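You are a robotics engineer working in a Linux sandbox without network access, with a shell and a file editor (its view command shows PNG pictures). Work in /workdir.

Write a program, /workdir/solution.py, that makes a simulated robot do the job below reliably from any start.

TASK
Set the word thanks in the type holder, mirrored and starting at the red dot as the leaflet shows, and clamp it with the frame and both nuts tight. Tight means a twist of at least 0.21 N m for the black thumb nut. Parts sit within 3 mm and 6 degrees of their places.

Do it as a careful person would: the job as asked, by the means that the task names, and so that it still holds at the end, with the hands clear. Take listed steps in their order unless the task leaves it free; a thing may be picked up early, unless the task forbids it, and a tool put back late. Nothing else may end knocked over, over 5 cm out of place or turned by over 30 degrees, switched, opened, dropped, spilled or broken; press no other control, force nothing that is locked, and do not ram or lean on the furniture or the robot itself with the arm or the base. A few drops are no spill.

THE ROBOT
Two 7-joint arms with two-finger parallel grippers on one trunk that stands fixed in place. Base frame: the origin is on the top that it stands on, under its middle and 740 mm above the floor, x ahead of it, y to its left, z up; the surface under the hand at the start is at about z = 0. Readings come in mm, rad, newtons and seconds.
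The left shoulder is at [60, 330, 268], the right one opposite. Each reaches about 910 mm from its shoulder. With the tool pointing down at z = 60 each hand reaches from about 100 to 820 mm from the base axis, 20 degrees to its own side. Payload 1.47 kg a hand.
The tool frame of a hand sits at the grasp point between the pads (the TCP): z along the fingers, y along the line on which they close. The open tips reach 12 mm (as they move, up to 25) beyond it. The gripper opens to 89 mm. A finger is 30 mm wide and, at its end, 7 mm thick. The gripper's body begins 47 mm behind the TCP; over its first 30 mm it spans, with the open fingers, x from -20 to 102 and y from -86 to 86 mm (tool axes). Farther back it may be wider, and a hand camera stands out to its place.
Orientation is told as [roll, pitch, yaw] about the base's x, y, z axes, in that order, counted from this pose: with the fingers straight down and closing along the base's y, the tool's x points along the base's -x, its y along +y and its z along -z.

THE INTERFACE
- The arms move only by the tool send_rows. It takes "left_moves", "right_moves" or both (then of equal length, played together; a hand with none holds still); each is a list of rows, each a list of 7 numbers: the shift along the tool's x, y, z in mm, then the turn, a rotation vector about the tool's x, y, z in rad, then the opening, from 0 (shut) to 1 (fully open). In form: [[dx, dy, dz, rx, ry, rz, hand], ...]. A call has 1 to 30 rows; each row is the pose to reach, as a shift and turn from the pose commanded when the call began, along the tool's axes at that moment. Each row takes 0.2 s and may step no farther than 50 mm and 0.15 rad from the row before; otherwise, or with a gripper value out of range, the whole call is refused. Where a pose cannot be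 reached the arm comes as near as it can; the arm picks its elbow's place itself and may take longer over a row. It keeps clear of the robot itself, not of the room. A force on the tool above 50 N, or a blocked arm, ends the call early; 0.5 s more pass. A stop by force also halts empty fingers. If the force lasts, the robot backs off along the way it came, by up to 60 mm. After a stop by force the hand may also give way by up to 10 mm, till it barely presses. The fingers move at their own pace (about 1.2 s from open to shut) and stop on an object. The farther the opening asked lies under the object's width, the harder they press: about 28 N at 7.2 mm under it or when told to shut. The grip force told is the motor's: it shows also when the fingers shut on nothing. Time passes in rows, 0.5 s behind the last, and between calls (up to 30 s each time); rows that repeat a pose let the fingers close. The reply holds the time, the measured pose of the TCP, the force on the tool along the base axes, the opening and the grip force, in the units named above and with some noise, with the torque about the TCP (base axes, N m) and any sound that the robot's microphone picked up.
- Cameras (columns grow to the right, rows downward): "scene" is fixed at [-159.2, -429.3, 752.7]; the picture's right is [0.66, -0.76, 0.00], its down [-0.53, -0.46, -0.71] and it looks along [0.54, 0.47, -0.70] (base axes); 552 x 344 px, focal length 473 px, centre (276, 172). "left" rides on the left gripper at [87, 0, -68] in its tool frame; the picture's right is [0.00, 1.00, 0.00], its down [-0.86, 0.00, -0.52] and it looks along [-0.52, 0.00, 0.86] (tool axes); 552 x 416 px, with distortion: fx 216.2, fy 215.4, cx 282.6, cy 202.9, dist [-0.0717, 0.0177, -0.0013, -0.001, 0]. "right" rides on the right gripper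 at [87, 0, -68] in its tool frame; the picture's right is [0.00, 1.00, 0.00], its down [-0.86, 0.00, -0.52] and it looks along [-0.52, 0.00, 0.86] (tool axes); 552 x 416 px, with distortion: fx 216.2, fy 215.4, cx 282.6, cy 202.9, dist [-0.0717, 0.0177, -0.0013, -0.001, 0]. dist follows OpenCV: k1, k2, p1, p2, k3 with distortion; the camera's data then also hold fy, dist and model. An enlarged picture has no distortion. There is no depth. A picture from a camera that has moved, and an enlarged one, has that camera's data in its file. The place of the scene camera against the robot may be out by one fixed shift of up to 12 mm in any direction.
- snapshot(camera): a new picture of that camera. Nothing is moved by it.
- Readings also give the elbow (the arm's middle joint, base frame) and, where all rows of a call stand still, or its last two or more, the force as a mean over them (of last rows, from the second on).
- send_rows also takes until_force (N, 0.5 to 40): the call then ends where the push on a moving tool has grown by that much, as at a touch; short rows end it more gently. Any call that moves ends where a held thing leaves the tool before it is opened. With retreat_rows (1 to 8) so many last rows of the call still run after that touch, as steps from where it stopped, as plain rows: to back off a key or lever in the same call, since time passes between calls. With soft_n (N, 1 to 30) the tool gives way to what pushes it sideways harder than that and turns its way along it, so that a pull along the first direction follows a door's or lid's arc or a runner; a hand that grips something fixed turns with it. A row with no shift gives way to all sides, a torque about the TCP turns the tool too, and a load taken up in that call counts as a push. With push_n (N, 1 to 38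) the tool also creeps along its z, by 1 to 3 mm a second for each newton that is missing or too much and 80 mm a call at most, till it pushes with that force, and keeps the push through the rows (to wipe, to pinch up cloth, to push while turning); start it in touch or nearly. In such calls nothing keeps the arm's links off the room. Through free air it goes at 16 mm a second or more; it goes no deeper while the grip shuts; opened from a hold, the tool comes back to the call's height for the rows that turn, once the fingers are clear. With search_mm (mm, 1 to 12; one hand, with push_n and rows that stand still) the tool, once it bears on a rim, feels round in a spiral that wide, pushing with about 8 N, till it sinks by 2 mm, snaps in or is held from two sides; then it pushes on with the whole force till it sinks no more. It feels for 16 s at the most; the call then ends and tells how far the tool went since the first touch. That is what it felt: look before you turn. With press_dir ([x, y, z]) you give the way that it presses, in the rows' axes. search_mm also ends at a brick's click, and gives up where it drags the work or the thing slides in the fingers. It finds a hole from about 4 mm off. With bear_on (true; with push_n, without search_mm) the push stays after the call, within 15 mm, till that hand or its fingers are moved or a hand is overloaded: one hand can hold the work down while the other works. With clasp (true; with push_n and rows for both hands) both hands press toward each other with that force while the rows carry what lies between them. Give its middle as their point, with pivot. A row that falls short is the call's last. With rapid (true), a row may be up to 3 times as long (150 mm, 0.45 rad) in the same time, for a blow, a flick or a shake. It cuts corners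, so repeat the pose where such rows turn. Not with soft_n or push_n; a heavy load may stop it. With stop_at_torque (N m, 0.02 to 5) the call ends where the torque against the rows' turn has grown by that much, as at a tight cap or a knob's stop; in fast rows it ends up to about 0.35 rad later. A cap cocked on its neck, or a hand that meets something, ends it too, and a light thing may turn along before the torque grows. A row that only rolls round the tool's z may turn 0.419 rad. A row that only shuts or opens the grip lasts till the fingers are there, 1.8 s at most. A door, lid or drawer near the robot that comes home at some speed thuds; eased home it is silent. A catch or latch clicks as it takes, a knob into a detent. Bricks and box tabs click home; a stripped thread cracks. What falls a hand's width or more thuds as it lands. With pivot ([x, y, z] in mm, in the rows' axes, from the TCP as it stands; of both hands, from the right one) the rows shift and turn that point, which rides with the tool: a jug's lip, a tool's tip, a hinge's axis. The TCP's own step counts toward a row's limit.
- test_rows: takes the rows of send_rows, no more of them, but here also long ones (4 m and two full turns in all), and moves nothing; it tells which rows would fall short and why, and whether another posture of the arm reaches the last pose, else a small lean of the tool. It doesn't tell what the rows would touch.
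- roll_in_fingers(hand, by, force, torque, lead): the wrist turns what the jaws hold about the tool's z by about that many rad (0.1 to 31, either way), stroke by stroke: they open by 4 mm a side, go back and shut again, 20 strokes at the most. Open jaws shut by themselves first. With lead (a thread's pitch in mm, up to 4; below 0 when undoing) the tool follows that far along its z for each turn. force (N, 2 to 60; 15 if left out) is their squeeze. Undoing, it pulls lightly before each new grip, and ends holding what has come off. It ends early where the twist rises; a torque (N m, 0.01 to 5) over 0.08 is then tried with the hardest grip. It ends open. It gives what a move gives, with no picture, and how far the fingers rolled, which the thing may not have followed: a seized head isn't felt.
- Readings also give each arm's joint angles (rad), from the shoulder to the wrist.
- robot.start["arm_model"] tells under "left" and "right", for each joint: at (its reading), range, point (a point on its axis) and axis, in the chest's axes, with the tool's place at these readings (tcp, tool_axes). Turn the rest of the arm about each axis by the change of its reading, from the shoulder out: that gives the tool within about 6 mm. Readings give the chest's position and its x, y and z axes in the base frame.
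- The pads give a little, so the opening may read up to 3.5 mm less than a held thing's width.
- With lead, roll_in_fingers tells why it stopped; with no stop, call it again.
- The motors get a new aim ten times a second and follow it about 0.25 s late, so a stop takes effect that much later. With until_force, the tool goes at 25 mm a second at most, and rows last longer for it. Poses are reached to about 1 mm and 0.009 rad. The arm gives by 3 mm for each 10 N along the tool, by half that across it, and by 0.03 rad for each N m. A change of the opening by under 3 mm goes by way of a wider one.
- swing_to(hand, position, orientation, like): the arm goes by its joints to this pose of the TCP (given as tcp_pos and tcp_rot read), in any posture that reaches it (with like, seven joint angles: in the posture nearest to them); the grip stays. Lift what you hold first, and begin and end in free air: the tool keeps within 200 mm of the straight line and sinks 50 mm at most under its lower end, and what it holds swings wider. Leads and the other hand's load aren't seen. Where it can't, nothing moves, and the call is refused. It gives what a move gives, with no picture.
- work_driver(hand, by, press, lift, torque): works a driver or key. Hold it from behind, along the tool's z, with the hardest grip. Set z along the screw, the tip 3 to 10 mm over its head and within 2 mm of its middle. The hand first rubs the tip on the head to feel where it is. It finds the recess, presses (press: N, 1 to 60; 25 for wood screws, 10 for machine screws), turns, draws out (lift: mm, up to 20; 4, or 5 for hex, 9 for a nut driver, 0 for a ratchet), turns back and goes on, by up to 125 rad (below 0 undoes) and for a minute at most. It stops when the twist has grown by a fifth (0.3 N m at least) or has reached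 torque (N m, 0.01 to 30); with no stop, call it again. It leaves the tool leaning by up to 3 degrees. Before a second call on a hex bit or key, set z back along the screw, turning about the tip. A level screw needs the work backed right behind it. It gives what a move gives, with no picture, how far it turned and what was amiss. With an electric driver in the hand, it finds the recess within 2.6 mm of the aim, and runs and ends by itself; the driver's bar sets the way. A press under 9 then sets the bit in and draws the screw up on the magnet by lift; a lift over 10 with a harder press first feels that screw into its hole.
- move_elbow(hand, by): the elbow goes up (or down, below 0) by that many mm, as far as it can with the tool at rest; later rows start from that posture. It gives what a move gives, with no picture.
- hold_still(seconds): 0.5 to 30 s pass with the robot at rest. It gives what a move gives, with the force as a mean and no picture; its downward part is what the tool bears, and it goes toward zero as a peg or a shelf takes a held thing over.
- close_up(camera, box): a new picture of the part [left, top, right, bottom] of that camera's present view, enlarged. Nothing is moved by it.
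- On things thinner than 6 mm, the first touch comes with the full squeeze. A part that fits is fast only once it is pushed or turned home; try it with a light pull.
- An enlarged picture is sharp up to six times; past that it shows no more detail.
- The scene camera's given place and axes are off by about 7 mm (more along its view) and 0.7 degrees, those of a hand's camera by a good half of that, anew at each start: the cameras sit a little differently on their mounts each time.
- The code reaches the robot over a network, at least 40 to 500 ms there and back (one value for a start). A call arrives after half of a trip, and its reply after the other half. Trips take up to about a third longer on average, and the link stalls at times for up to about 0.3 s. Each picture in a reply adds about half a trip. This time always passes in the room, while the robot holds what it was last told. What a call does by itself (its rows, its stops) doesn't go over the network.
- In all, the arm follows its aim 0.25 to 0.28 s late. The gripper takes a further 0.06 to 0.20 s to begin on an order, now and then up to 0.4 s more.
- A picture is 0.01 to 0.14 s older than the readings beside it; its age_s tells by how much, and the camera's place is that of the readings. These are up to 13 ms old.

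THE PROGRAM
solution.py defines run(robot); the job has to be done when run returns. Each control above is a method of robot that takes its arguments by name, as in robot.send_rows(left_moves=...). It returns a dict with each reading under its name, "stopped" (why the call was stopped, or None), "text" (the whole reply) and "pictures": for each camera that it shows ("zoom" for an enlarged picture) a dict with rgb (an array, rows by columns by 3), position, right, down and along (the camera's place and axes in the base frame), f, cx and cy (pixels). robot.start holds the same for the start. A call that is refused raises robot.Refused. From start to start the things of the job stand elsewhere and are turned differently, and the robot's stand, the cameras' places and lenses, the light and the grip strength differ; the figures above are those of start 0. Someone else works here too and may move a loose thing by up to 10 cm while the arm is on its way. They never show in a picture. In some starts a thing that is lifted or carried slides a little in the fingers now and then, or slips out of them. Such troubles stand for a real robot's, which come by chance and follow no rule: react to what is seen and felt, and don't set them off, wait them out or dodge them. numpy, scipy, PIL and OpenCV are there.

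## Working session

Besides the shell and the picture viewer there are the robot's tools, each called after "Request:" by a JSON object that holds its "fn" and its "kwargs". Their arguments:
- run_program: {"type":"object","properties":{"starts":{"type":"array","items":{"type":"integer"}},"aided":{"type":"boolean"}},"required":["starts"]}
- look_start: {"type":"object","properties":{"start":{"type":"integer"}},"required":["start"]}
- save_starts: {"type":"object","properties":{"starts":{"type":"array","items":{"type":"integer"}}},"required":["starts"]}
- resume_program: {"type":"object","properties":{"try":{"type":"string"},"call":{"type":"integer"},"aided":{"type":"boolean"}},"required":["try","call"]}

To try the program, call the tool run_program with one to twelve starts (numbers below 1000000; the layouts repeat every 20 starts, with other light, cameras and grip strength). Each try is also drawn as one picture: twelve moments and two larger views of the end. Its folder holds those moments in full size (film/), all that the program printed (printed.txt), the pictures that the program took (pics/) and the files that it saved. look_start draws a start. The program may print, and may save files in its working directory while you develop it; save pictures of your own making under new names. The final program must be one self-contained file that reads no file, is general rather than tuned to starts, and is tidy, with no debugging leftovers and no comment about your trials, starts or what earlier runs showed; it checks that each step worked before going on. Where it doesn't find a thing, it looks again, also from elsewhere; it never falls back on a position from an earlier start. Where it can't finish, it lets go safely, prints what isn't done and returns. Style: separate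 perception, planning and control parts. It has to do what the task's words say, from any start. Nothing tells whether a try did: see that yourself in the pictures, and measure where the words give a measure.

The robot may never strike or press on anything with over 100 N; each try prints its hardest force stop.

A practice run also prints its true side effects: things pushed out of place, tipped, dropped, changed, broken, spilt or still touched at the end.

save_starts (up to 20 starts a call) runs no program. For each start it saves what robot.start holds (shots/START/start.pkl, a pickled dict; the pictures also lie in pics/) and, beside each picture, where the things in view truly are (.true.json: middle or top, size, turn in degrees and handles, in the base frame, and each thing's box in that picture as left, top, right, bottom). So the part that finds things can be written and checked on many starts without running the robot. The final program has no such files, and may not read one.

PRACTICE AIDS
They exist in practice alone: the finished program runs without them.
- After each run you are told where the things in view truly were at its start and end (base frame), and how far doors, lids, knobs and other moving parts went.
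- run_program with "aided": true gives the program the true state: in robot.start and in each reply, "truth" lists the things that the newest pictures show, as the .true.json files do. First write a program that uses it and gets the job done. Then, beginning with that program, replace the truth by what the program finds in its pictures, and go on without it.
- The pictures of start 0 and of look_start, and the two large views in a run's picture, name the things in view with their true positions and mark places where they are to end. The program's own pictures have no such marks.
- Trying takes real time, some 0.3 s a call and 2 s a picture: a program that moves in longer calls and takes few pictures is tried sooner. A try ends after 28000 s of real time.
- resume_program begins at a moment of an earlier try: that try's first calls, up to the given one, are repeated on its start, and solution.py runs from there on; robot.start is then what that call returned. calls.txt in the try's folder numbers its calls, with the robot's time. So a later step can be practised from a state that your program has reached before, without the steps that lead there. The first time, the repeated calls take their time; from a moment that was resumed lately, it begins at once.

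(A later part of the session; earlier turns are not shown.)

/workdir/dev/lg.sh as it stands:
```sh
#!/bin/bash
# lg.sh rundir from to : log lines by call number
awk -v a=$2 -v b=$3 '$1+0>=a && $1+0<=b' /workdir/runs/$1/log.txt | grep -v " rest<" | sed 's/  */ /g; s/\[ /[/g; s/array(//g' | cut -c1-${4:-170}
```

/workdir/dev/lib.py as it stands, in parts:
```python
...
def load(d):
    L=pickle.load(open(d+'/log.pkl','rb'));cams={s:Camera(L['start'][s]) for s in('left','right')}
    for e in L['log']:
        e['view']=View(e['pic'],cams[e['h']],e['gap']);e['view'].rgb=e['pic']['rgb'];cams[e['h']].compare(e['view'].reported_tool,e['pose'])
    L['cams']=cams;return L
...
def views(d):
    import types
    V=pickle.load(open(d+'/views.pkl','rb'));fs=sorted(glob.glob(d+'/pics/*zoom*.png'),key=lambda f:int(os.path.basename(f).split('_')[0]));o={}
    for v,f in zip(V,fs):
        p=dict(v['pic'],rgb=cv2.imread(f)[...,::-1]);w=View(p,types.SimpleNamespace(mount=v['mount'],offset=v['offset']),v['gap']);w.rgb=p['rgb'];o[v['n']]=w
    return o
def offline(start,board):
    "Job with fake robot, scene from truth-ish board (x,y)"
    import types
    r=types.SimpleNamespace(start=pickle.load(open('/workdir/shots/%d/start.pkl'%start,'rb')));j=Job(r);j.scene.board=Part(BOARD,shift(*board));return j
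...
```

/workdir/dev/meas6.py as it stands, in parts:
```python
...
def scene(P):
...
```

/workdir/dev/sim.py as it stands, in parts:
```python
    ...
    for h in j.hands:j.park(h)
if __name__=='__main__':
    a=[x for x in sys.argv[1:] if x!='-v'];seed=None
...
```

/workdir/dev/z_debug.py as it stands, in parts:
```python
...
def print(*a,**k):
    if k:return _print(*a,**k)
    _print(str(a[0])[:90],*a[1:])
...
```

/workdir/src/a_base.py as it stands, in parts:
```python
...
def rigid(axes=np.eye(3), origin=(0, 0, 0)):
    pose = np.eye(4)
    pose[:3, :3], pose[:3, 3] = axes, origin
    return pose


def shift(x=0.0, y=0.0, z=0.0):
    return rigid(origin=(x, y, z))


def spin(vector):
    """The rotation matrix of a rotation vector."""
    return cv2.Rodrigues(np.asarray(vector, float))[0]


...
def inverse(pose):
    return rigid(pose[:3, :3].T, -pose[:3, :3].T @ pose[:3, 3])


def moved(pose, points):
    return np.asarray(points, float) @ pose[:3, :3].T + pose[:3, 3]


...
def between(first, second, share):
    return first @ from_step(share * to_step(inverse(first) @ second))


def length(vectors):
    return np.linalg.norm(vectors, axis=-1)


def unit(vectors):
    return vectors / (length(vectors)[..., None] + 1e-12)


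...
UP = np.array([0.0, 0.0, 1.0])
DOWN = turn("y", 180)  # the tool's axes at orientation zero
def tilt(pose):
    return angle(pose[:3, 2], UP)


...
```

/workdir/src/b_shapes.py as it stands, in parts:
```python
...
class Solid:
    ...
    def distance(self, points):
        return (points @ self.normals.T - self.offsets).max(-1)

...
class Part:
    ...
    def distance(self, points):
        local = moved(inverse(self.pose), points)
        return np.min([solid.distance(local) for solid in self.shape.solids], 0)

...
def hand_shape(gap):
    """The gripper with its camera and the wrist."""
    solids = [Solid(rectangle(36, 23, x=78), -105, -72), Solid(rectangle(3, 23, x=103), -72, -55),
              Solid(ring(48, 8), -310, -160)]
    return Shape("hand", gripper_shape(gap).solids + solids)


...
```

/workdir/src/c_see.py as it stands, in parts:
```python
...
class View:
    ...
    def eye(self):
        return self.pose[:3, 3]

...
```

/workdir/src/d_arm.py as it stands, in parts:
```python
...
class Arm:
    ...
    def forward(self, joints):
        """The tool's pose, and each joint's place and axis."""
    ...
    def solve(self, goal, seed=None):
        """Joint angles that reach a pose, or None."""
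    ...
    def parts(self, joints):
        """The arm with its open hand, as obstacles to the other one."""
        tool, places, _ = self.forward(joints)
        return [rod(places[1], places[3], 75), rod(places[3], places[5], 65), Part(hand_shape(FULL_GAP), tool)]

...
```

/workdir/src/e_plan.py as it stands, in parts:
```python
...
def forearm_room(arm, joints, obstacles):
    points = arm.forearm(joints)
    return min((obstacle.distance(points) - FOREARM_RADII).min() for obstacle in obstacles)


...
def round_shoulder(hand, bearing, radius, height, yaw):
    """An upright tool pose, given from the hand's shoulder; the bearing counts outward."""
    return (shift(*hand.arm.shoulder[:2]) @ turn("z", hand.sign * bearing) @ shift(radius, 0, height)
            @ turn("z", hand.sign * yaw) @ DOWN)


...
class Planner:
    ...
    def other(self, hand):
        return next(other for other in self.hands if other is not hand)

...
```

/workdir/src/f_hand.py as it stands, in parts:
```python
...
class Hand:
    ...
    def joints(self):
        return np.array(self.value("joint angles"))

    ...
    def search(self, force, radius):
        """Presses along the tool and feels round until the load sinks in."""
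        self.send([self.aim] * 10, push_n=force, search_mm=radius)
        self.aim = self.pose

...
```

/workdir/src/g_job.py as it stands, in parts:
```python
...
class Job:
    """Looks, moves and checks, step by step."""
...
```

```bash
cd /workdir/dev && cat > probe_lib.py <<'E'
from lib import *
import re,collections,types
def frames(arm,joints):
    "link frames: after joint i; origin at joint point, z = joint axis, x = fixed ref"
    axes,origin=np.eye(3),np.zeros(3);F=[]
    for i,(point,axis) in enumerate(zip(arm.points,arm.axes)):
        pl=axes@point+origin
        axes=axes@spin(axis*(joints[i]-arm.zero[i]));origin=pl-axes@point
        F.append(rigid(axes,origin))
    return F
def data():
    D=[]
    for s in (0,25,1):
        out,st=pickle.load(open('/workdir/runs/022_start%d/probe.pkl'%s,'rb'))
        j=Job(types.SimpleNamespace(start=st));H={h.side:h for h in j.hands}
        for o in out:
            h=H[o['side']];ot=j.planner.other(h);t=o['text']
            m=re.search(r'short: row 2 \(row 2: (.*?); short by ([\d.]+) mm and ([\d.]+) rad',t)
            if 'every row' in t:why,sh='free',0
            elif m and float(m.group(3))<0.01:why,sh=m.group(1),float(m.group(2))
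            else:continue
            if 'joint' in why:continue
            q=o['q0']
            ps=[between(o['p0'],o['p1'],k/8) for k in range(1,9)]+[between(o['p1'],o['p2'],(1-sh/250)*k/5) for k in range(1,6)];Q=[]
            for p in ps:
                q=h.arm.solve(p,q)
                if q is None:break
                Q.append(q)
            if q is None:continue
            drift=any(abs(x[6])>2.44 or x[3]>2.84 for x in Q)
            D.append(dict(s=s,h=h,o=ot,q=q,Q=Q[7:],qo=o['qo'],why=why,kind=o['kind'],sh=sh,drift=drift,job=j,p=ps[-1]))
    return D
E
cat > t.py <<'E'
from probe_lib import *
D=data()
print(collections.Counter((d['kind'],d['why'],d['drift']) for d in D))
print(sorted(set(round(d['sh']) for d in D))[:60])
R=collections.defaultdict(list)
for d in D:
    if d['drift']:continue
    h=d['h'];obs=[d['job'].scene.stand]+d['o'].arm.parts(d['qo'])
    pts=moved(d['p'],hand_shape(34).cloud)
    a=min(o.distance(pts).min() for o in obs);b=forearm_room(h.arm,d['q'],obs)
    R[(d['kind'],d['why'],h.side)].append(min(a,b))
for k,v in sorted(R.items()):print(k,len(v),np.percentile(v,[0,5,25,50,75,95,100]))
E
OMP_NUM_THREADS=1 python3 t.py
```

```text
Counter({('other', 'the arm would meet the other arm', False): 1175, ('own', "the arm would meet the robot's body", True): 279, ('trunk', "the arm would meet the robot's body", False): 170, ('other', "the arm would meet the robot's body", False): 155, ('trunk', "the arm would meet the robot's body", True): 129, ('other', 'the arm would meet the other arm', True): 128, ('trunk', 'free', False): 124, ('trunk', 'free', True): 66, ('other', "the arm would meet the robot's body", True): 18, ('trunk', 'the arm would meet the other arm', False): 17, ('own', "the arm would meet the robot's body", False): 9, ('other',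 'the arm is stretched', False): 3, ('trunk', 'the arm would meet the other arm', True): 2})
[0, 3, 4, 5, 6, 7, 8, 9, 10, 11, 12, 13, 14, 15, 16, 17, 18, 19, 20, 21, 22, 23, 24, 25, 26, 27, 28, 29, 30, 31, 32, 33, 34, 35, 36, 37, 38, 39, 40, 41, 42, 43, 44, 45, 46, 47, 48, 49, 50, 51, 52, 53, 54, 55, 56, 57, 58, 59, 60, 61]
('other', 'the arm is stretched', 'left') 1 [13.84 13.84 13.84 13.84 13.84 13.84 13.84]
('other', 'the arm is stretched', 'right') 2 [13.9  14.1  14.93 15.96 16.99 17.82 18.03]
('other', 'the arm would meet the other arm', 'left') 577 [-39.51 -19.75   1.4   19.5   35.57  53.83  70.3 ]
('other', 'the arm would meet the other arm', 'right') 598 [-41.87 -19.91   0.74  17.79  33.05  53.77  72.82]
('other', "the arm would meet the robot's body", 'left') 83 [-43.51 -19.06  -1.45   4.83  10.7   22.61  27.45]
('other', "the arm would meet the robot's body", 'right') 72 [-26.9  -13.57   0.22   6.46  15.86  26.03  28.31]
('own', "the arm would meet the robot's body", 'left') 5 [11.52 12.38 15.82 16.3  19.19 26.94 28.88]
('own', "the arm would meet the robot's body", 'right') 4 [-30.17 -22.82   6.54  20.18  23.3   27.39  28.42]
('trunk', 'free', 'left') 63 [-23.63 -22.01 -19.61 -13.21 -11.59  -7.65  -1.54]
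('trunk', 'free', 'right') 61 [-59.38 -22.91 -17.72 -13.28 -10.87  -7.47  -1.04]
('trunk', 'the arm would meet the other arm', 'left') 9 [-27.92 -26.22 -10.75  -0.4   17.55  40.95  51.94]
('trunk', 'the arm would meet the other arm', 'right') 8 [-13.43 -13.34   0.3   25.18  41.37  53.35  53.37]
('trunk', "the arm would meet the robot's body", 'left') 81 [-58.71 -33.39 -21.81 -16.98 -13.42 -12.62 -10.18]
('trunk', "the arm would meet the robot's body", 'right') 89 [-67.91 -26.58 -20.39 -15.54 -13.26  -9.13  -3.71]
```

```bash
cd /workdir && ls runs/021_start26 runs/021_start26/film runs/022_start0/film; python3 -c "
import cv2,glob
for f in sorted(glob.glob('runs/022_start0/film/*'))[:20]:print(f,cv2.imread(f).shape)"
```

```text
runs/021_start26:
calls.txt
film
film.png
log.txt
pics
printed.txt
seen.pkl
solution.py
views.pkl

runs/021_start26/film:
00_0s.png
01_38s.png
02_73s.png
03_114s.png
04_168s.png
05_239s.png
06_373s.png
07_511s.png
08_672s.png
09_794s.png
10_932s.png
11_1069s.png

runs/022_start0/film:
00_0s.png
01_24s.png
02_44s.png
03_78s.png
04_101s.png
05_125s.png
06_155s.png
07_192s.png
08_238s.png
09_329s.png
10_405s.png
11_489s.png
runs/022_start0/film/00_0s.png (400, 640, 3)
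runs/022_start0/film/01_24s.png (400, 640, 3)
runs/022_start0/film/02_44s.png (400, 640, 3)
runs/022_start0/film/03_78s.png (400, 640, 3)
runs/022_start0/film/04_101s.png (400, 640, 3)
runs/022_start0/film/05_125s.png (400, 640, 3)
runs/022_start0/film/06_155s.png (400, 640, 3)
runs/022_start0/film/07_192s.png (400, 640, 3)
runs/022_start0/film/08_238s.png (400, 640, 3)
runs/022_start0/film/09_329s.png (400, 640, 3)
runs/022_start0/film/10_405s.png (400, 640, 3)
runs/022_start0/film/11_489s.png (400, 640, 3)
```

View /workdir/runs/022_start0/film.png

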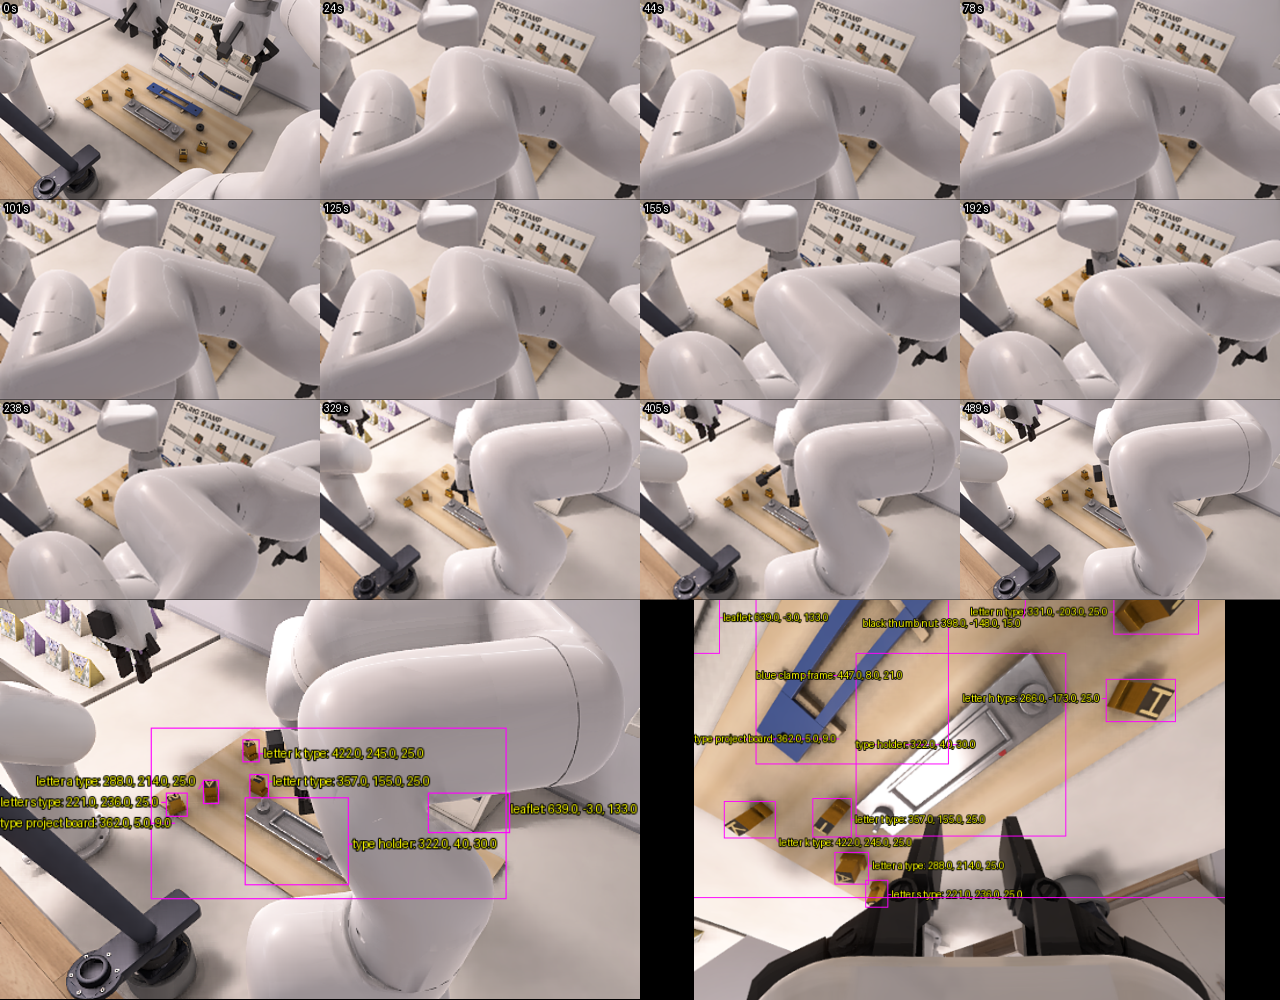

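```bash
cd /workdir/dev && cat > fit_arm.py <<'E'
from probe_lib import *
from scipy.optimize import least_squares
def fr(o,y,z):
    z=unit(z-y*(y@z));return rigid(np.c_[np.cross(y,z),y,z],o)
def links(arm,q):
    T,P,A=arm.forward(q)
    return np.array([fr(P[0],A[1],UP),fr(P[1],A[1],-A[2]),fr(P[3],A[3],-A[2]),fr(P[5],A[3],-A[4]),fr(P[5],A[5],-A[4]),fr(P[5],A[5],-A[6]),T])
if not os.path.exists('pd.pkl'):
    D=[d for d in data() if 'other arm' in d['why'] and not d['drift']]
    pickle.dump([(links(d['h'].arm,d['q']),links(d['o'].arm,d['qo']),d['h'].side,d['q']) for d in D],open('pd.pkl','wb'))
D=pickle.load(open('pd.pkl','rb'));A=np.array([d[0] for d in D]);B=np.array([d[1] for d in D])
if __name__=='__main__':
  print([ (inverse(A[0][k])@A[0][m])[:3,3] for k,m in((1,2),(3,2),(5,6))])
  def seg(L,caps,n=6):
    t=np.linspace(0,1,n)[:,None]
    P=np.concatenate([np.einsum('nij,kj->nki',L[:,f,:3,:3],c[:3]*(1-t)+c[3:6]*t)+L[:,f,None,:3,3] for f,c in caps],1)
    return P,np.repeat([c[6] for f,c in caps],n)
  best=None
  for s1,s2 in itertools.product((1,-1),(1,-1)):
    st=[(0,[0,0,-267,0,0,0,55]),(1,[0,0,0,0,s1*65,0,55]),(1,[0,s1*65,0,0,0,200,50]),(1,[0,0,150,0,0,293,50])]
    mv=[(3,[0,0,-220,0,0,-100,45]),(4,[0,0,-100,0,s2*45,0,42]),(4,[0,0,0,0,s2*45,0,42]),(5,[0,0,0,-76,0,0,42]),(6,[0,0,-250,0,0,-130,42]),(6,[0,-20,-100,0,20,-100,42]),(6,[40,0,-90,95,0,-80,28]),(6,[0,-30,-40,0,30,-40,22]),(6,[0,-15,10,0,15,10,15])]
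    mv[3][1][3]=(inverse(A[0][5])@A[0][6])[0,3]
    x0=np.r_[np.concatenate([c for f,c in st+mv]),20].astype(float)
    def dist(x,arg=False):
        C=x[:-1].reshape(-1,7);p,r=seg(B,[(f,c) for (f,_),c in zip(st,C)],9);q,t=seg(A,[(f,c) for (f,_),c in zip(mv,C[len(st):])],4)
        d=np.sqrt((p*p).sum(-1)[:,:,None]+(q*q).sum(-1)[:,None]-2*p@q.transpose(0,2,1))-r[:,None]-t-x[-1]
        if arg:
            k=d.reshape(len(d),-1).argmin(1);return collections.Counter(zip(k//d.shape[2]//9,k%d.shape[2]//4))
        return d.min((1,2))
    print(s1,s2,np.percentile(dist(x0),[0,5,25,50,75,95,100]))
    sd=dist(x0).std()
    if best is None or sd<best[0]:best=(sd,st,mv,x0)
  _,st,mv,x0=best
  r=least_squares(lambda x:np.r_[dist(x),(x-x0)*0.25],x0,max_nfev=25,loss='soft_l1',f_scale=3)
  print(np.percentile(dist(r.x),[0,1,5,25,50,75,95,99,100]),r.x[-1])
  for (f,_),c in zip(st+mv,r.x[:-1].reshape(-1,7)):print(f,c.round())
  print(sorted((int(a),int(b),v) for (a,b),v in dist(r.x,True).items()))
E
time OMP_NUM_THREADS=1 python3 fit_arm.py
```

```text
[array([ 52.42,  -2.98, 292.98]), array([  77.5 ,   -0.12, -342.49]), array([-75.96,  -0.03, 246.8 ])]
1 1 [-88.73 -61.19 -17.01  -1.59  15.58  45.02 127.39]
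1 -1 [-88.73 -61.58 -18.04  -1.61  16.67  47.59 168.54]
-1 1 [-79.82 -47.35 -23.01  -8.79  19.97  60.86 104.58]
-1 -1 [-79.82 -46.95 -18.23  -5.21  19.87  61.39 129.29]
[-40.18 -20.12  -9.9   -2.93  -0.03   2.94   9.95  23.05  57.35] -15.597641582285615
0 [ -21.   74. -255.   -5.  -80.   -2.   65.]
1 [  3.  -1.   1.  11.  67. -10.  81.]
1 [ 15.  85.   3.   9. -20. 198.  -2.]
1 [-16. -28. 145. -39.  66. 270.  32.]
3 [  35.  -38. -143.  -15.  -20. -108.   49.]
4 [  -2.  -13.  -63. -106.  199.   61.   -2.]
4 [ -0.   0.   0.  23.  25. -21.  39.]
5 [-31. -16.  21. -92.   3.  -2.  44.]
6 [  -1.   -6. -242.    2.   13. -123.   50.]
6 [   2.  -26. -147.  -32.    2. -102.   38.]
6 [111. -19. -79.  91.  22. -94.   3.]
6 [ -0. -37. -61. -10.  30. -57.  28.]
6 [-22.  -5.  -7.  14.   3. -14.  29.]
[(0, 0, 52), (0, 1, 56), (0, 2, 37), (0, 4, 156), (0, 5, 182), (0, 6, 97), (0, 7, 11), (0, 8, 8), (1, 1, 1), (1, 2, 2), (1, 3, 110), (1, 4, 258), (1, 5, 106), (1, 6, 64), (1, 7, 5), (3, 4, 2), (3, 5, 4), (3, 6, 11), (3, 7, 19), (3, 8, 11)]
real	1m9.807s
user	1m1.206s
sys	0m6.593s
```

```bash
cd /workdir/dev && cat > t.py <<'E'
from fit_arm import *
im=np.full((900,1350,3),255,np.uint8)
for a,b,side,q in D:
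    T=a[6]
    if tilt(T@DOWN)>1:continue
    sg=1 if side=='right' else -1
    sh=b[0][:3,3];row=0 if side=='right' else 1
    camdir=T[:2,0];to=unit((sh-T[:3,3])[:2]);c=camdir@to
    bearing=sg*np.degrees(np.arctan2(*(b[6][:2,3]-sh[:2])[::-1]))
    col=0 if bearing>30 else 1
    px=lambda p:(int(col*650+200+(p[0]-sh[0])*1.4),int(row*450+(100 if sg>0 else 350)-(p[1]-sh[1])*1.4))
    z=(T[2,3]-40)/110
    cv2.circle(im,px(T[:3,3]),3,(int(255*(1-z)),0,int(255*z)),-1)
    cv2.line(im,px(T[:3,3]),px(T[:3,3]+15*T[:3,0]),(0,160,0))
    cv2.circle(im,px(sh),int(55*1.4),(0,0,0));cv2.line(im,px(sh),px(sh+100*b[0][:3,1]),(0,0,0));cv2.line(im,px(sh),px(b[2][:3,3]),(0,150,255))
    cv2.circle(im,px(a[5][:3,3]),1,(150,150,150),-1)
cv2.imwrite('m.png',im)
E
python3 t.py
```

```text
(no output)
```

View /workdir/dev/m.png

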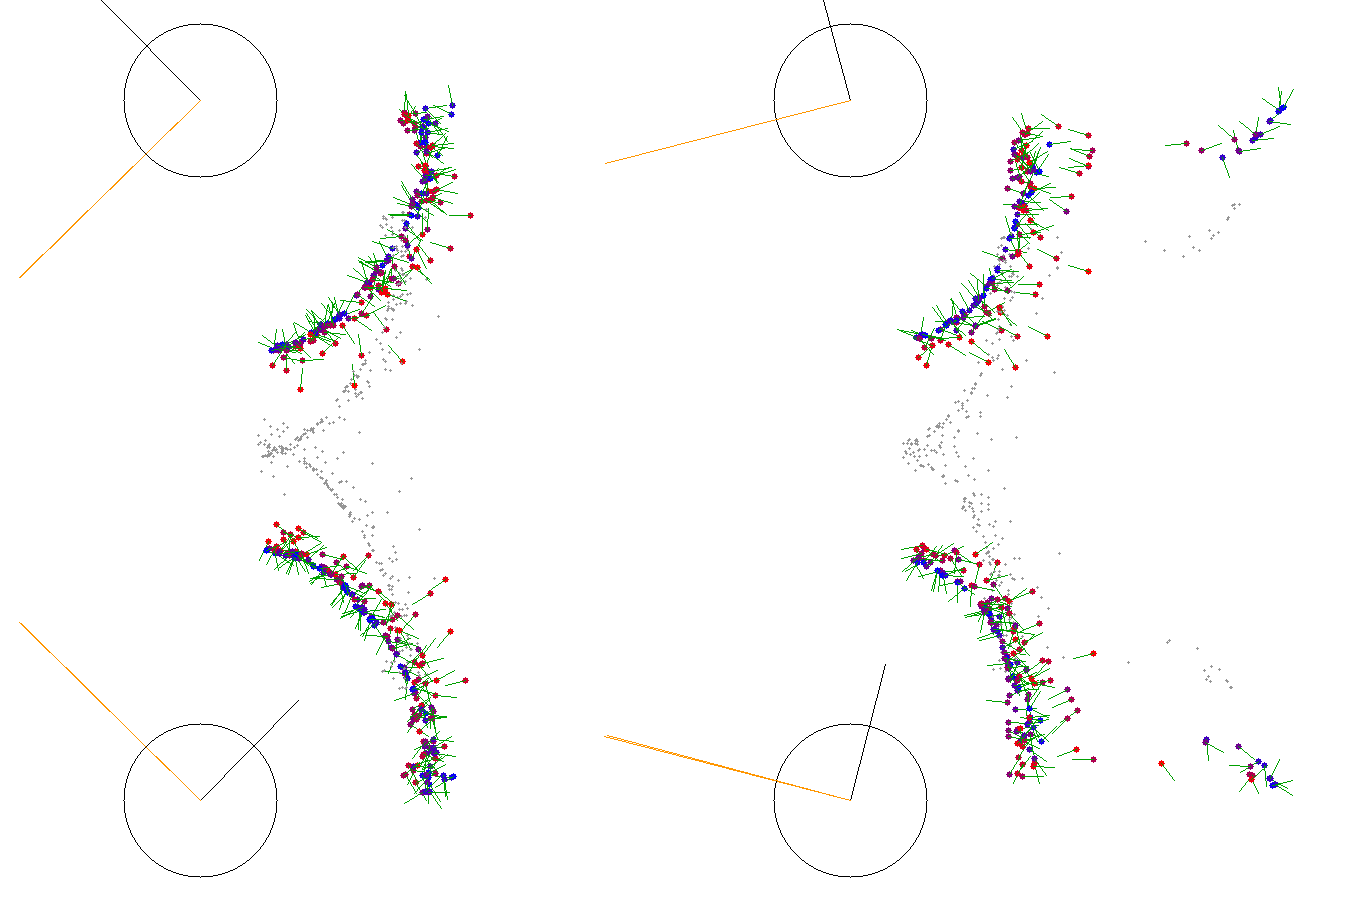

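```bash
cd /workdir/dev && cat > t.py <<'E'
from fit_arm import *
def seg(L,caps,n=6):
    t=np.linspace(0,1,n)[:,None]
    P=np.concatenate([np.einsum('nij,kj->nki',L[:,f,:3,:3],c[:3]*(1-t)+c[3:6]*t)+L[:,f,None,:3,3] for f,c in caps],1)
    return P,np.repeat([c[6] for f,c in caps],n)
keep=length(A[:,6,:2,3]-B[:,0,:2,3])<260
keep&=length(A[:,5,:3,3]-B[:,6,:3,3])>250
A=A[keep];B=B[keep];S=np.array([d[2] for d in D])[keep];print(len(A))
st=[(0,[0,0,-120,0,0,0,55]),(1,[0,-60,0,0,60,0,55]),(1,[0,0,50,0,0,293,55])]
mv=[(3,[0,0,-220,0,0,-100,45]),(4,[0,0,-100,0,0,0,42]),(4,[0,-30,0,0,30,0,42]),(5,[0,0,0,-76,0,0,42]),(6,[0,0,-250,0,0,-130,42]),(6,[0,-20,-100,0,20,-100,42]),(6,[40,0,-90,95,0,-80,28]),(6,[0,-30,-40,0,30,-40,22]),(6,[0,-15,10,0,15,10,15])]
x0=np.r_[np.concatenate([c for f,c in st+mv]),20].astype(float)
def dist(x,arg=False):
    C=x[:-1].reshape(-1,7);p,r=seg(B,[(f,c) for (f,_),c in zip(st,C)],9);q,t=seg(A,[(f,c) for (f,_),c in zip(mv,C[len(st):])],4)
    d=np.sqrt((p*p).sum(-1)[:,:,None]+(q*q).sum(-1)[:,None]-2*p@q.transpose(0,2,1))-r[:,None]-t-x[-1]
    if arg:
        k=d.reshape(len(d),-1).argmin(1);return collections.Counter(zip(k//d.shape[2]//9,k%d.shape[2]//4))
    return d.min((1,2))
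r=least_squares(lambda x:np.r_[dist(x),(x-x0)*0.25],x0,max_nfev=30,loss='soft_l1',f_scale=3)
for s in('left','right'):print(np.percentile(dist(r.x)[S==s],[0,1,5,25,50,75,95,99,100]),r.x[-1])
for (f,_),c in zip(st+mv,r.x[:-1].reshape(-1,7)):print(f,c.round())
print(sorted((int(a),int(b),v) for (a,b),v in dist(r.x,True).items()))
E
OMP_NUM_THREADS=1 python3 t.py
```

```text
1043
[-21.   -11.52  -7.41  -2.95   0.13   2.58   9.66  16.41  20.37] 7.671914317199229
[-31.06 -10.33  -6.83  -2.5   -0.08   2.65   7.41  12.78  25.48] 7.671914317199229
0 [ -10.    7. -180.    5.   -2.    2.   53.]
1 [ -4. -71.  15.   4.  71. -16.  62.]
1 [ 35.  31.  55.   7.   3. 294. -14.]
3 [ -11.  -72. -222.    5.   36.  -57.   14.]
4 [  9.  -3. -99.  -0.   0.  -0.  22.]
4 [-3. -5. 42. 41. 13.  7. 45.]
5 [ 25.  11. -27. -93.   3.   1.  33.]
6 [   0.    3. -244.   -0.  -12. -143.   41.]
6 [  -2.    3. -120.   17.    4.  -64.   53.]
6 [ 40.  -0. -90.  91.   1. -77.  23.]
6 [  6. -28. -28.  -4.  18. -29.  46.]
6 [  0. -15.  10.  -3.  17.  13.  21.]
[(0, 5, 1), (0, 6, 42), (0, 7, 15), (0, 8, 1), (1, 0, 56), (1, 2, 71), (1, 3, 67), (1, 4, 379), (1, 5, 294), (1, 6, 102), (1, 7, 7), (2, 5, 1), (2, 6, 1), (2, 7, 6)]
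```

```bash
cd /workdir && grep -n "SETBACK\|PLAN\|TRUTH" runs/021_start35/log.txt | cut -c1-220 | head -40; grep -n "SETBACK\|PLAN\|TRUTH\|leant" runs/021_start26/log.txt | cut -c1-220 | head -40
```

```text
1:1 TRUTH black thumb nut [ 373. -270.   11.] yaw 50.0 tilt 28
33:37 PLAN letter T [339.6 167.1  24.7] left cost 0.45 w 22.0 weak 0.00 tooltilt 0 None cpu 1.5
62:66 TRUTH letter t type [280. -13.  37.] yaw -90.0 tilt 0
67:69 PLAN letter H [ 319.7 -125.3   25. ] right cost 0.43 w 22.0 weak 0.00 tooltilt 0 None cpu 0.8
104:106 TRUTH letter h type [280.   8.  37.] yaw 90.0 tilt 0
109:109 PLAN letter A [216.5 233.   24.7] right cost 0.81 w 22.0 weak 0.00 tooltilt 0 None cpu 0.3
110:109 SETBACK refused swing_to right [209.6 229.4 118.5] it found no way there; nothing moved
111:109 SETBACK no free way for the right hand
130:129 PLAN letter A [217.8 234.5  24.8] right cost 1.19 w 22.0 weak 0.00 tooltilt 0 None cpu 0.3
134:132 SETBACK refused swing_to right [210.9 230.9 118.6] it found no way there; nothing moved
135:132 SETBACK no free way for the right hand
154:152 PLAN letter A [219.1 233.8  24.6] right cost 1.01 w 22.5 weak 0.22 tooltilt 0 (array([208.8,  21.5,   8. ]), 0) cpu 6.3
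162:160 TRUTH letter a type [279. 205.  25.] yaw 26.0 tilt 0
164:161 TRUTH letter a type [286. 201.  25.] yaw 26.0 tilt 0
167:162 SETBACK the letter A is no longer where it was
185:181 PLAN letter A [286.2 199.6  24.8] left cost 0.91 w 22.0 weak 0.00 tooltilt 0 None cpu 0.5
212:208 TRUTH letter a type [280.  33.  37.] yaw -90.0 tilt 0
217:211 PLAN letter N [ 324.1 -336.8   16.8] right cost 1.04 w 22.0 weak 0.00 tooltilt 0 None cpu 0.9
246:240 TRUTH letter n type [280.  53.  37.] yaw -90.0 tilt 0
251:243 PLAN letter K [376.6 289.1  24.6] left cost 0.37 w 22.0 weak 0.00 tooltilt 0 None cpu 0.5
279:271 TRUTH letter k type [280.  73.  37.] yaw -90.0 tilt 0
284:274 PLAN letter S [194.6 304.9  24.5] left cost 1.03 w 16.5 weak 0.36 tooltilt 38 (array([369.2, 301.3,   8. ]), 0) cpu 6.2
309:299 TRUTH letter s type [370. 300.  25.] yaw 30.0 tilt 0
314:302 PLAN letter S [368.2 302.1  24.7] left cost 0.41 w 22.0 weak 0.00 tooltilt 0 None cpu 1.0
345:333 TRUTH letter s type [280.  92.  37.] yaw -90.0 tilt 0
350:336 PLAN frame [404.9  39.1  20.6] left cost 0.67 w 44.0 weak 0.30 tooltilt 0 None cpu 0.9
372:358 TRUTH blue clamp frame [279.  40.  35.] yaw -90.0 tilt 0
377:361 PLAN nut [ 378.7 -165.    15.2] right cost 0.51 w 27.1 weak 0.00 tooltilt 0 None cpu 6.4
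405:389 TRUTH black thumb nut [279. -60.  50.] yaw -165.0 tilt 0
489:470 TRUTH black thumb nut [279. -60.  45.] yaw 15.0 tilt 0
535:514 PLAN nut [ 373.8 -270.8   11.6] right cost 1.46 w 27.1 weak 0.30 tooltilt 23 None cpu 3.3
541:519 PLAN nut [ 373.5 -269.5   12.3] right cost 0.82 w 27.1 weak 0.31 tooltilt 11 (array([388.7, -98.8,   8. ]), 0) cpu 12.4
563:541 TRUTH leaflet [593.  79. 133.] yaw -87.0 tilt 0
565:542 TRUTH black thumb nut [391. -98.  15.] yaw -44.0 tilt 0
567:543 TRUTH leaflet [582.  83. 134.] yaw -84.0 tilt 0
569:543 SETBACK the right hand's move ended early (stopped in row 5 (right hand): the force on the tool passed its limit at 50 N (the readings are from after the stop); the commanded pose is now the measured one)
588:559 PLAN nut [391.9 -97.3  14.9] right cost 0.76 w 27.1 weak 0.00 tooltilt 0 None cpu 5.8
612:583 TRUTH black thumb nut [280. 141.  50.] yaw 15.0 tilt 0
676:644 TRUTH black thumb nut [279. 140.  45.] yaw 165.0 tilt 0
1:1 TRUTH black thumb nut [ 338. -179.   15.] yaw 148.0 tilt 0
37:41 PLAN letter T [344.9 126.7  24.7] left cost 0.68 w 22.0 weak 0.00 tooltilt 0 None cpu 1.3
65:69 TRUTH letter t type [231. 113.  37.] yaw 105.0 tilt 0
70:72 PLAN letter H [ 142.8 -124.2   12.1] left cost 1.06 w 32.0 weak 0.22 tooltilt 1 (array([402.4, 235.9,  20. ]), 90) cpu 6.6
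91:93 TRUTH letter h type [411. 221.  20.] yaw 18.0 tilt 90
96:96 PLAN letter H [411.  220.5  20. ] right cost 1.75 w 22.0 weak 0.71 tooltilt 37 (array([ 413.1, -218.9,    8. ]), 0) cpu 2.1
118:118 171 travel<set_down r [ 337.4 -159.1  162.9] F [-0.7 -0.2 -2. ] Tz -0.04 gap 22.0 27.7 [0.1 2.6 0.9] the right wrist leant on something, up to 49 N | hardest press of base, trunk or arm so far: 37 N | stops so fa
119:118 SETBACK the right hand's move ended early (stopped (right hand): the arm was blocked; the commanded pose is now the measured one)
129:128 TRUTH letter h type [ 413. -219.   25.] yaw 59.0 tilt 0
153:152 PLAN letter H [ 413.2 -219.9   24.9] right cost 0.58 w 22.0 weak 0.00 tooltilt 0 None cpu 1.0
181:180 TRUTH letter h type [236.  94.  37.] yaw 105.0 tilt 0
186:183 PLAN letter A [187.8 241.1  24.7] right cost 1.07 w 22.0 weak 0.00 tooltilt 0 None cpu 0.2
187:183 SETBACK refused swing_to right [193.2 235.5 118.5] it found no way there; nothing moved
188:183 SETBACK no free way for the right hand
206:202 PLAN letter A [188.5 241.7  24.7] left cost 0.91 w 22.0 weak 0.45 tooltilt 30 (array([410.9, 221.1,   8. ]), 0) cpu 5.7
228:224 TRUTH letter a type [411. 221.  25.] yaw 60.0 tilt 0
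233:227 PLAN letter A [410.8 221.3  24.8] left cost 0.31 w 22.0 weak 0.00 tooltilt 0 None cpu 0.3
258:252 TRUTH letter a type [242.  71.  37.] yaw 105.0 tilt 0
263:255 PLAN letter N [ 273.8 -251.8   25.2] left cost 0.75 w 22.0 weak 0.00 tooltilt 0 None cpu 0.9
288:280 TRUTH letter n type [248.  50.  37.] yaw 105.0 tilt 0
293:283 PLAN letter K [374.6 300.4  24.5] left cost 0.46 w 22.0 weak 0.00 tooltilt 0 None cpu 0.5
318:308 TRUTH letter k type [252.  31.  37.] yaw 105.0 tilt 0
323:311 PLAN letter S [307.5 312.3  24.6] left cost 0.86 w 22.0 weak 0.00 tooltilt 0 None cpu 0.9
348:336 TRUTH letter s type [257.  13.  37.] yaw 105.0 tilt 0
353:339 PLAN frame [404.5  41.6  20.4] left cost 0.66 w 44.0 weak 0.30 tooltilt 0 None cpu 0.8
375:361 TRUTH blue clamp frame [244.  64.  35.] yaw -75.0 tilt 0
380:364 PLAN nut [ 339.3 -178.7   14.8] right cost 0.88 w 27.1 weak 0.00 tooltilt 0 None cpu 5.8
406:390 TRUTH black thumb nut [217. 159.  50.] yaw -152.0 tilt 0
474:455 TRUTH black thumb nut [217. 160.  45.] yaw -30.0 tilt 0
504:483 PLAN nut [351.1 -57.4  15. ] right cost 0.56 w 27.1 weak 0.00 tooltilt 0 None cpu 6.3
526:505 TRUTH black thumb nut [270. -33.  50.] yaw 91.0 tilt 0
610:586 TRUTH black thumb nut [270. -33.  45.] yaw -90.0 tilt 0
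```

```bash
cd /workdir && dev/lg.sh 021_start35 518 544 230; dev/lg.sh 021_start26 110 128 330
```

```text
519 SEE inspect nut 0.83 [373.2 -266.4 6.1 26.5 0.4 8.1] tilt 26.5 cpu 0.1 ('err', [0.5, 0.5, 1.3]))
519 PLAN nut [373.5 -269.5 12.3] right cost 0.82 w 27.1 weak 0.31 tooltilt 11 ([388.7, -98.8, 8. ]), 0) cpu 12.4
520 881 move<travel r [369.3 -307.8 109.8] F [0.1 0. 0.9] Tz 0.02 gap 35.4 0.0 
521 882 travel<fetch r [277.7 -228.8 219.8] F [0.8 0.8 0.1] Tz 0.0 gap 35.4 0.1 [-0. 2.7 -1.6] 
522 884 travel<fetch r [370.8 -265.2 110.1] F [-0.2 -0.1 0.2] Tz -0.02 gap 35.4 0.2 [0. 2.7 -1.2] 
523 885 move<travel r [370.3 -265.2 103.9] F [-0.5 -0.4 -0.8] Tz -0.01 gap 35.4 0.0 
525 SEE inspect nut 0.87 [373.2 -265.6 6.4 27.6 -2.1 9.9] tilt 27.7 cpu 0.1 ('err', [0.3, 1.1, 1.6]))
526 888 move<reach_in r [369.5 -272.6 63.1] F [0. 0.4 -1. ] Tz -0.05 gap 35.4 0.0 
528 890 move<trim r [370.2 -273.5 61.9] F [-0.6 0. -0.1] Tz 0.0 gap 35.4 0.0 
530 SEE sees nut 0.75 moved [0. -1.6 -1.9]
531 893 feel<reach_in r [373.5 -278.7 34.7] F [-0.7 -0.7 0.5] Tz -0.02 gap 35.4 0.0 
533 895 set_gap<pick r [373.3 -278.7 34.7] F [-0.7 0.3 -0.6] Tz 0.02 gap 27.2 21.4 
534 897 move<pick r [373.6 -278.4 65.2] F [-0.3 -0.7 0.1] Tz -0.02 gap 27.2 20.9 
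535 900 move<travel r [372.4 -278. 149.7] F [0.6 0.5 0.6] Tz -0.02 gap 27.2 21.2 
536 903 travel<set_down r [391.2 -98.7 200.2] F [-0.1 0.3 0.2] Tz -0.01 gap 27.2 21.2 [0. 1.8 0.4] 
537 905 move<travel r [391. -98.3 88.5] F [-0.1 0.1 0.4] Tz 0.0 gap 27.2 21.3 
539 SEE measure_load nut 0.73 [14.5 0. 29.2 -57.7 -0.1 -170.5] tilt 37.4 cpu 0.0 ('err', [-3.3, -0.4, 0.1]))
540 908 move<set_down r [394.7 -98. 65.8] F [-1.4 0.3 1.9] Tz 0.11 gap 27.2 20.5 
541 TRUTH leaflet [593. 79. 133.] yaw -87.0 tilt 0
541 910 feel<set_down r [394.6 -98.9 52.4] F [0.1 0. -0.6] Tz 0.0 gap 27.2 21.3 stopped in row 6 (right hand): touch
542 TRUTH black thumb nut [391. -98. 15.] yaw -44.0 tilt 0
542 911 set_gap<release r [394.3 -98.1 52.4] F [0.4 0.2 -1.1] Tz 0.0 gap 39.2 0.1 
543 TRUTH leaflet [582. 83. 134.] yaw -84.0 tilt 0
543 913 move<release r [425.6 -96.5 101.2] F [-2. -0.2 4.5] Tz 0.02 gap 39.2 0.0 stops so far: 1, the hardest at 50 N | stopped in row 5 (right hand): the force on the tool passed its limit at 50 N (the readings are from after the
543 SETBACK the right hand's move ended early (stopped in row 5 (right hand): the force on the tool passed its limit at 50 N (the readings are from after the stop); the commanded pose is now the measured one)
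110 153 feel<reach_in r [424.9 198.1 39. ] F [0.5 -0.3 -0.3] Tz 0.01 gap 32.2 0.0 
112 155 move<trim r [424.7 197.8 39.5] F [0.7 -0.7 0.8] Tz -0.01 gap 32.2 0.1 
114 158 set_gap<pick r [424. 197.8 39.2] F [0.5 0.1 1.1] Tz -0.02 gap 22.0 27.7 
115 159 move<pick r [423.8 198. 69.3] F [0. 0. -2.4] Tz -0.01 gap 22.0 27.6 
116 165 move<travel r [423.7 197.9 109.1] F [-0.1 -0.1 -1.9] Tz 0.0 gap 22.0 27.7 
117 168 travel<set_down r [277.8 -228.8 220.2] F [-0.2 -0.2 -1.9] Tz 0.0 gap 22.0 28.0 [0. 2.7 -0. ] 
118 171 travel<set_down r [337.4 -159.1 162.9] F [-0.7 -0.2 -2. ] Tz -0.04 gap 22.0 27.7 [0.1 2.6 0.9] the right wrist leant on something, up to 49 N | hardest press of base, trunk or arm so far: 37 N | stops so far: 1 | stopped (right hand): the arm was blocked
118 SETBACK the right hand's move ended early (stopped (right hand): the arm was blocked; the commanded pose is now the measured one)
121 176 travel<set_down r [403.4 -236.3 110.2] F [0.1 0.5 -1.1] Tz 0.04 gap 22.0 27.9 [-0. 2.8 0.7] hardest press of base, trunk or arm so far: 37 N | stops so far: 1
122 177 move<travel r [403.2 -235.1 100.8] F [-0.2 0. -2.1] Tz 0.0 gap 22.0 27.8 hardest press of base, trunk or arm so far: 37 N | stops so far: 1
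124 SEE measure_load letter H 0.50 [23.7 -8.5 40.2 0. 56.8 -0. ] tilt 56.8 cpu 0.1 ('err', [6.7, -4.8, -0.3]))
125 180 move<set_down r [402.2 -236.3 75.8] F [-0.1 0.3 -1.3] Tz 0.01 gap 22.0 28.0 hardest press of base, trunk or arm so far: 37 N | stops so far: 1
126 182 feel<set_down r [403.6 -236. 54.8] F [0.5 -0.4 -1.5] Tz 0.0 gap 22.0 28.3 hardest press of base, trunk or arm so far: 37 N | stops so far: 1
127 183 feel<set_down r [403.2 -235.9 51.2] F [0.1 0.3 0.2] Tz 0.01 gap 22.0 28.4 hardest press of base, trunk or arm so far: 37 N | stops so far: 1 | stopped in row 6 (right hand): touch
128 TRUTH letter h type [413. -219. 25.] yaw 59.0 tilt 0
128 185 set_gap<release r [403.2 -235.9 51.1] F [0.3 -0.5 -0.2] Tz 0.0 gap 33.7 0.1 hardest press of base, trunk or arm so far: 37 N | stops so far: 1
```

```bash
cd /workdir && sed -n 115,123p runs/021_start26/calls.txt | cut -c1-400; cd dev; cat > t.py <<'E'
from lib import *
j=offline(6,(320,40));h=j.hands[1]
LAY=pickle.load(open('/workdir/dev/layouts.pkl','rb'));print(LAY[6]['board'])
V=views('/workdir/runs/021_start26')
T=V[124].tool;q1=h.arm.solve(shift(z=10)@T);print(q1,h.arm.forward(q1)[1])
q0=h.arm.solve(round_shoulder(h,-25,240,220,180));print(q0)
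for q in np.linspace(q0,q1,11):
    T,P,A=h.arm.forward(q);print(T[:3,3],P[5],P[6],P[3])
E
python3 t.py
```

```text
115 159.2 s send_rows
116 165.1 s send_rows
117 168.1 s swing_to
118 171.0 s swing_to
119 172.1 s hold_still
120 173.2 s hold_still
121 176.4 s swing_to
122 177.2 s send_rows
123 178.3 s hold_still
[[  1.   0.   0. 320.]
 [  0.   1.   0.  40.]
 [  0.   0.   1.   0.]
 [  0.   0.   0.   1.]]
[-0.09 -0.23  0.    2.85  1.55  0.8   0.68] [[  60.13 -329.88  268.2 ]
 [  60.13 -329.88  268.2 ]
 [  -7.41 -323.84  553.26]
 [  43.45 -328.39  565.39]
 [ 281.39 -349.44  307.97]
 [ 281.39 -349.44  307.97]
 [ 343.53 -337.75  202.16]]
[ 0.44 -0.85  0.    2.74 -0.    1.25 -0.  ]
[ 277.6  -228.47  219.99] [ 208.65 -260.61  466.82] [ 277.58 -228.51  369.79] [-108.14 -408.28  500.88]
[ 275.82 -208.92  205.98] [ 222.57 -264.26  452.58] [ 287.15 -227.64  354.17] [ -98.38 -393.84  511.89]
[ 278.72 -191.44  195.38] [ 235.38 -269.57  437.72] [ 297.42 -229.31  339.1 ] [ -87.   -380.45  521.97]
[ 286.55 -177.21  187.17] [ 246.9  -276.38  422.34] [ 308.12 -233.77  324.19] [ -74.12 -368.28  531.08]
[ 299.08 -167.36  180.22] [ 256.96 -284.51  406.52] [ 318.78 -241.19  309.07] [ -59.89 -357.5   539.19]
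[ 315.52 -162.92  173.4 ] [ 265.45 -293.77  390.38] [ 328.78 -251.61  293.4 ] [ -44.48 -348.24  546.27]
[ 334.64 -164.66  165.63] [ 272.24 -303.95  374.  ] [ 337.41 -264.9   276.93] [ -28.07 -340.63  552.29]
[ 354.81 -172.99  156.03] [ 277.27 -314.84  357.47] [ 343.89 -280.75  259.52] [ -10.87 -334.77  557.23]
[ 374.18 -187.87  143.93] [ 280.48 -326.2   340.9 ] [ 347.47 -298.66  241.16] [   6.93 -330.74  561.07]
[ 390.82 -208.79  128.95] [ 281.85 -337.81  324.37] [ 347.51 -317.94  221.96] [  25.11 -328.61  563.79]
[ 402.89 -234.75  111.01] [ 281.39 -349.44  307.97] [ 343.53 -337.75  202.16] [  43.45 -328.39  565.39]
```

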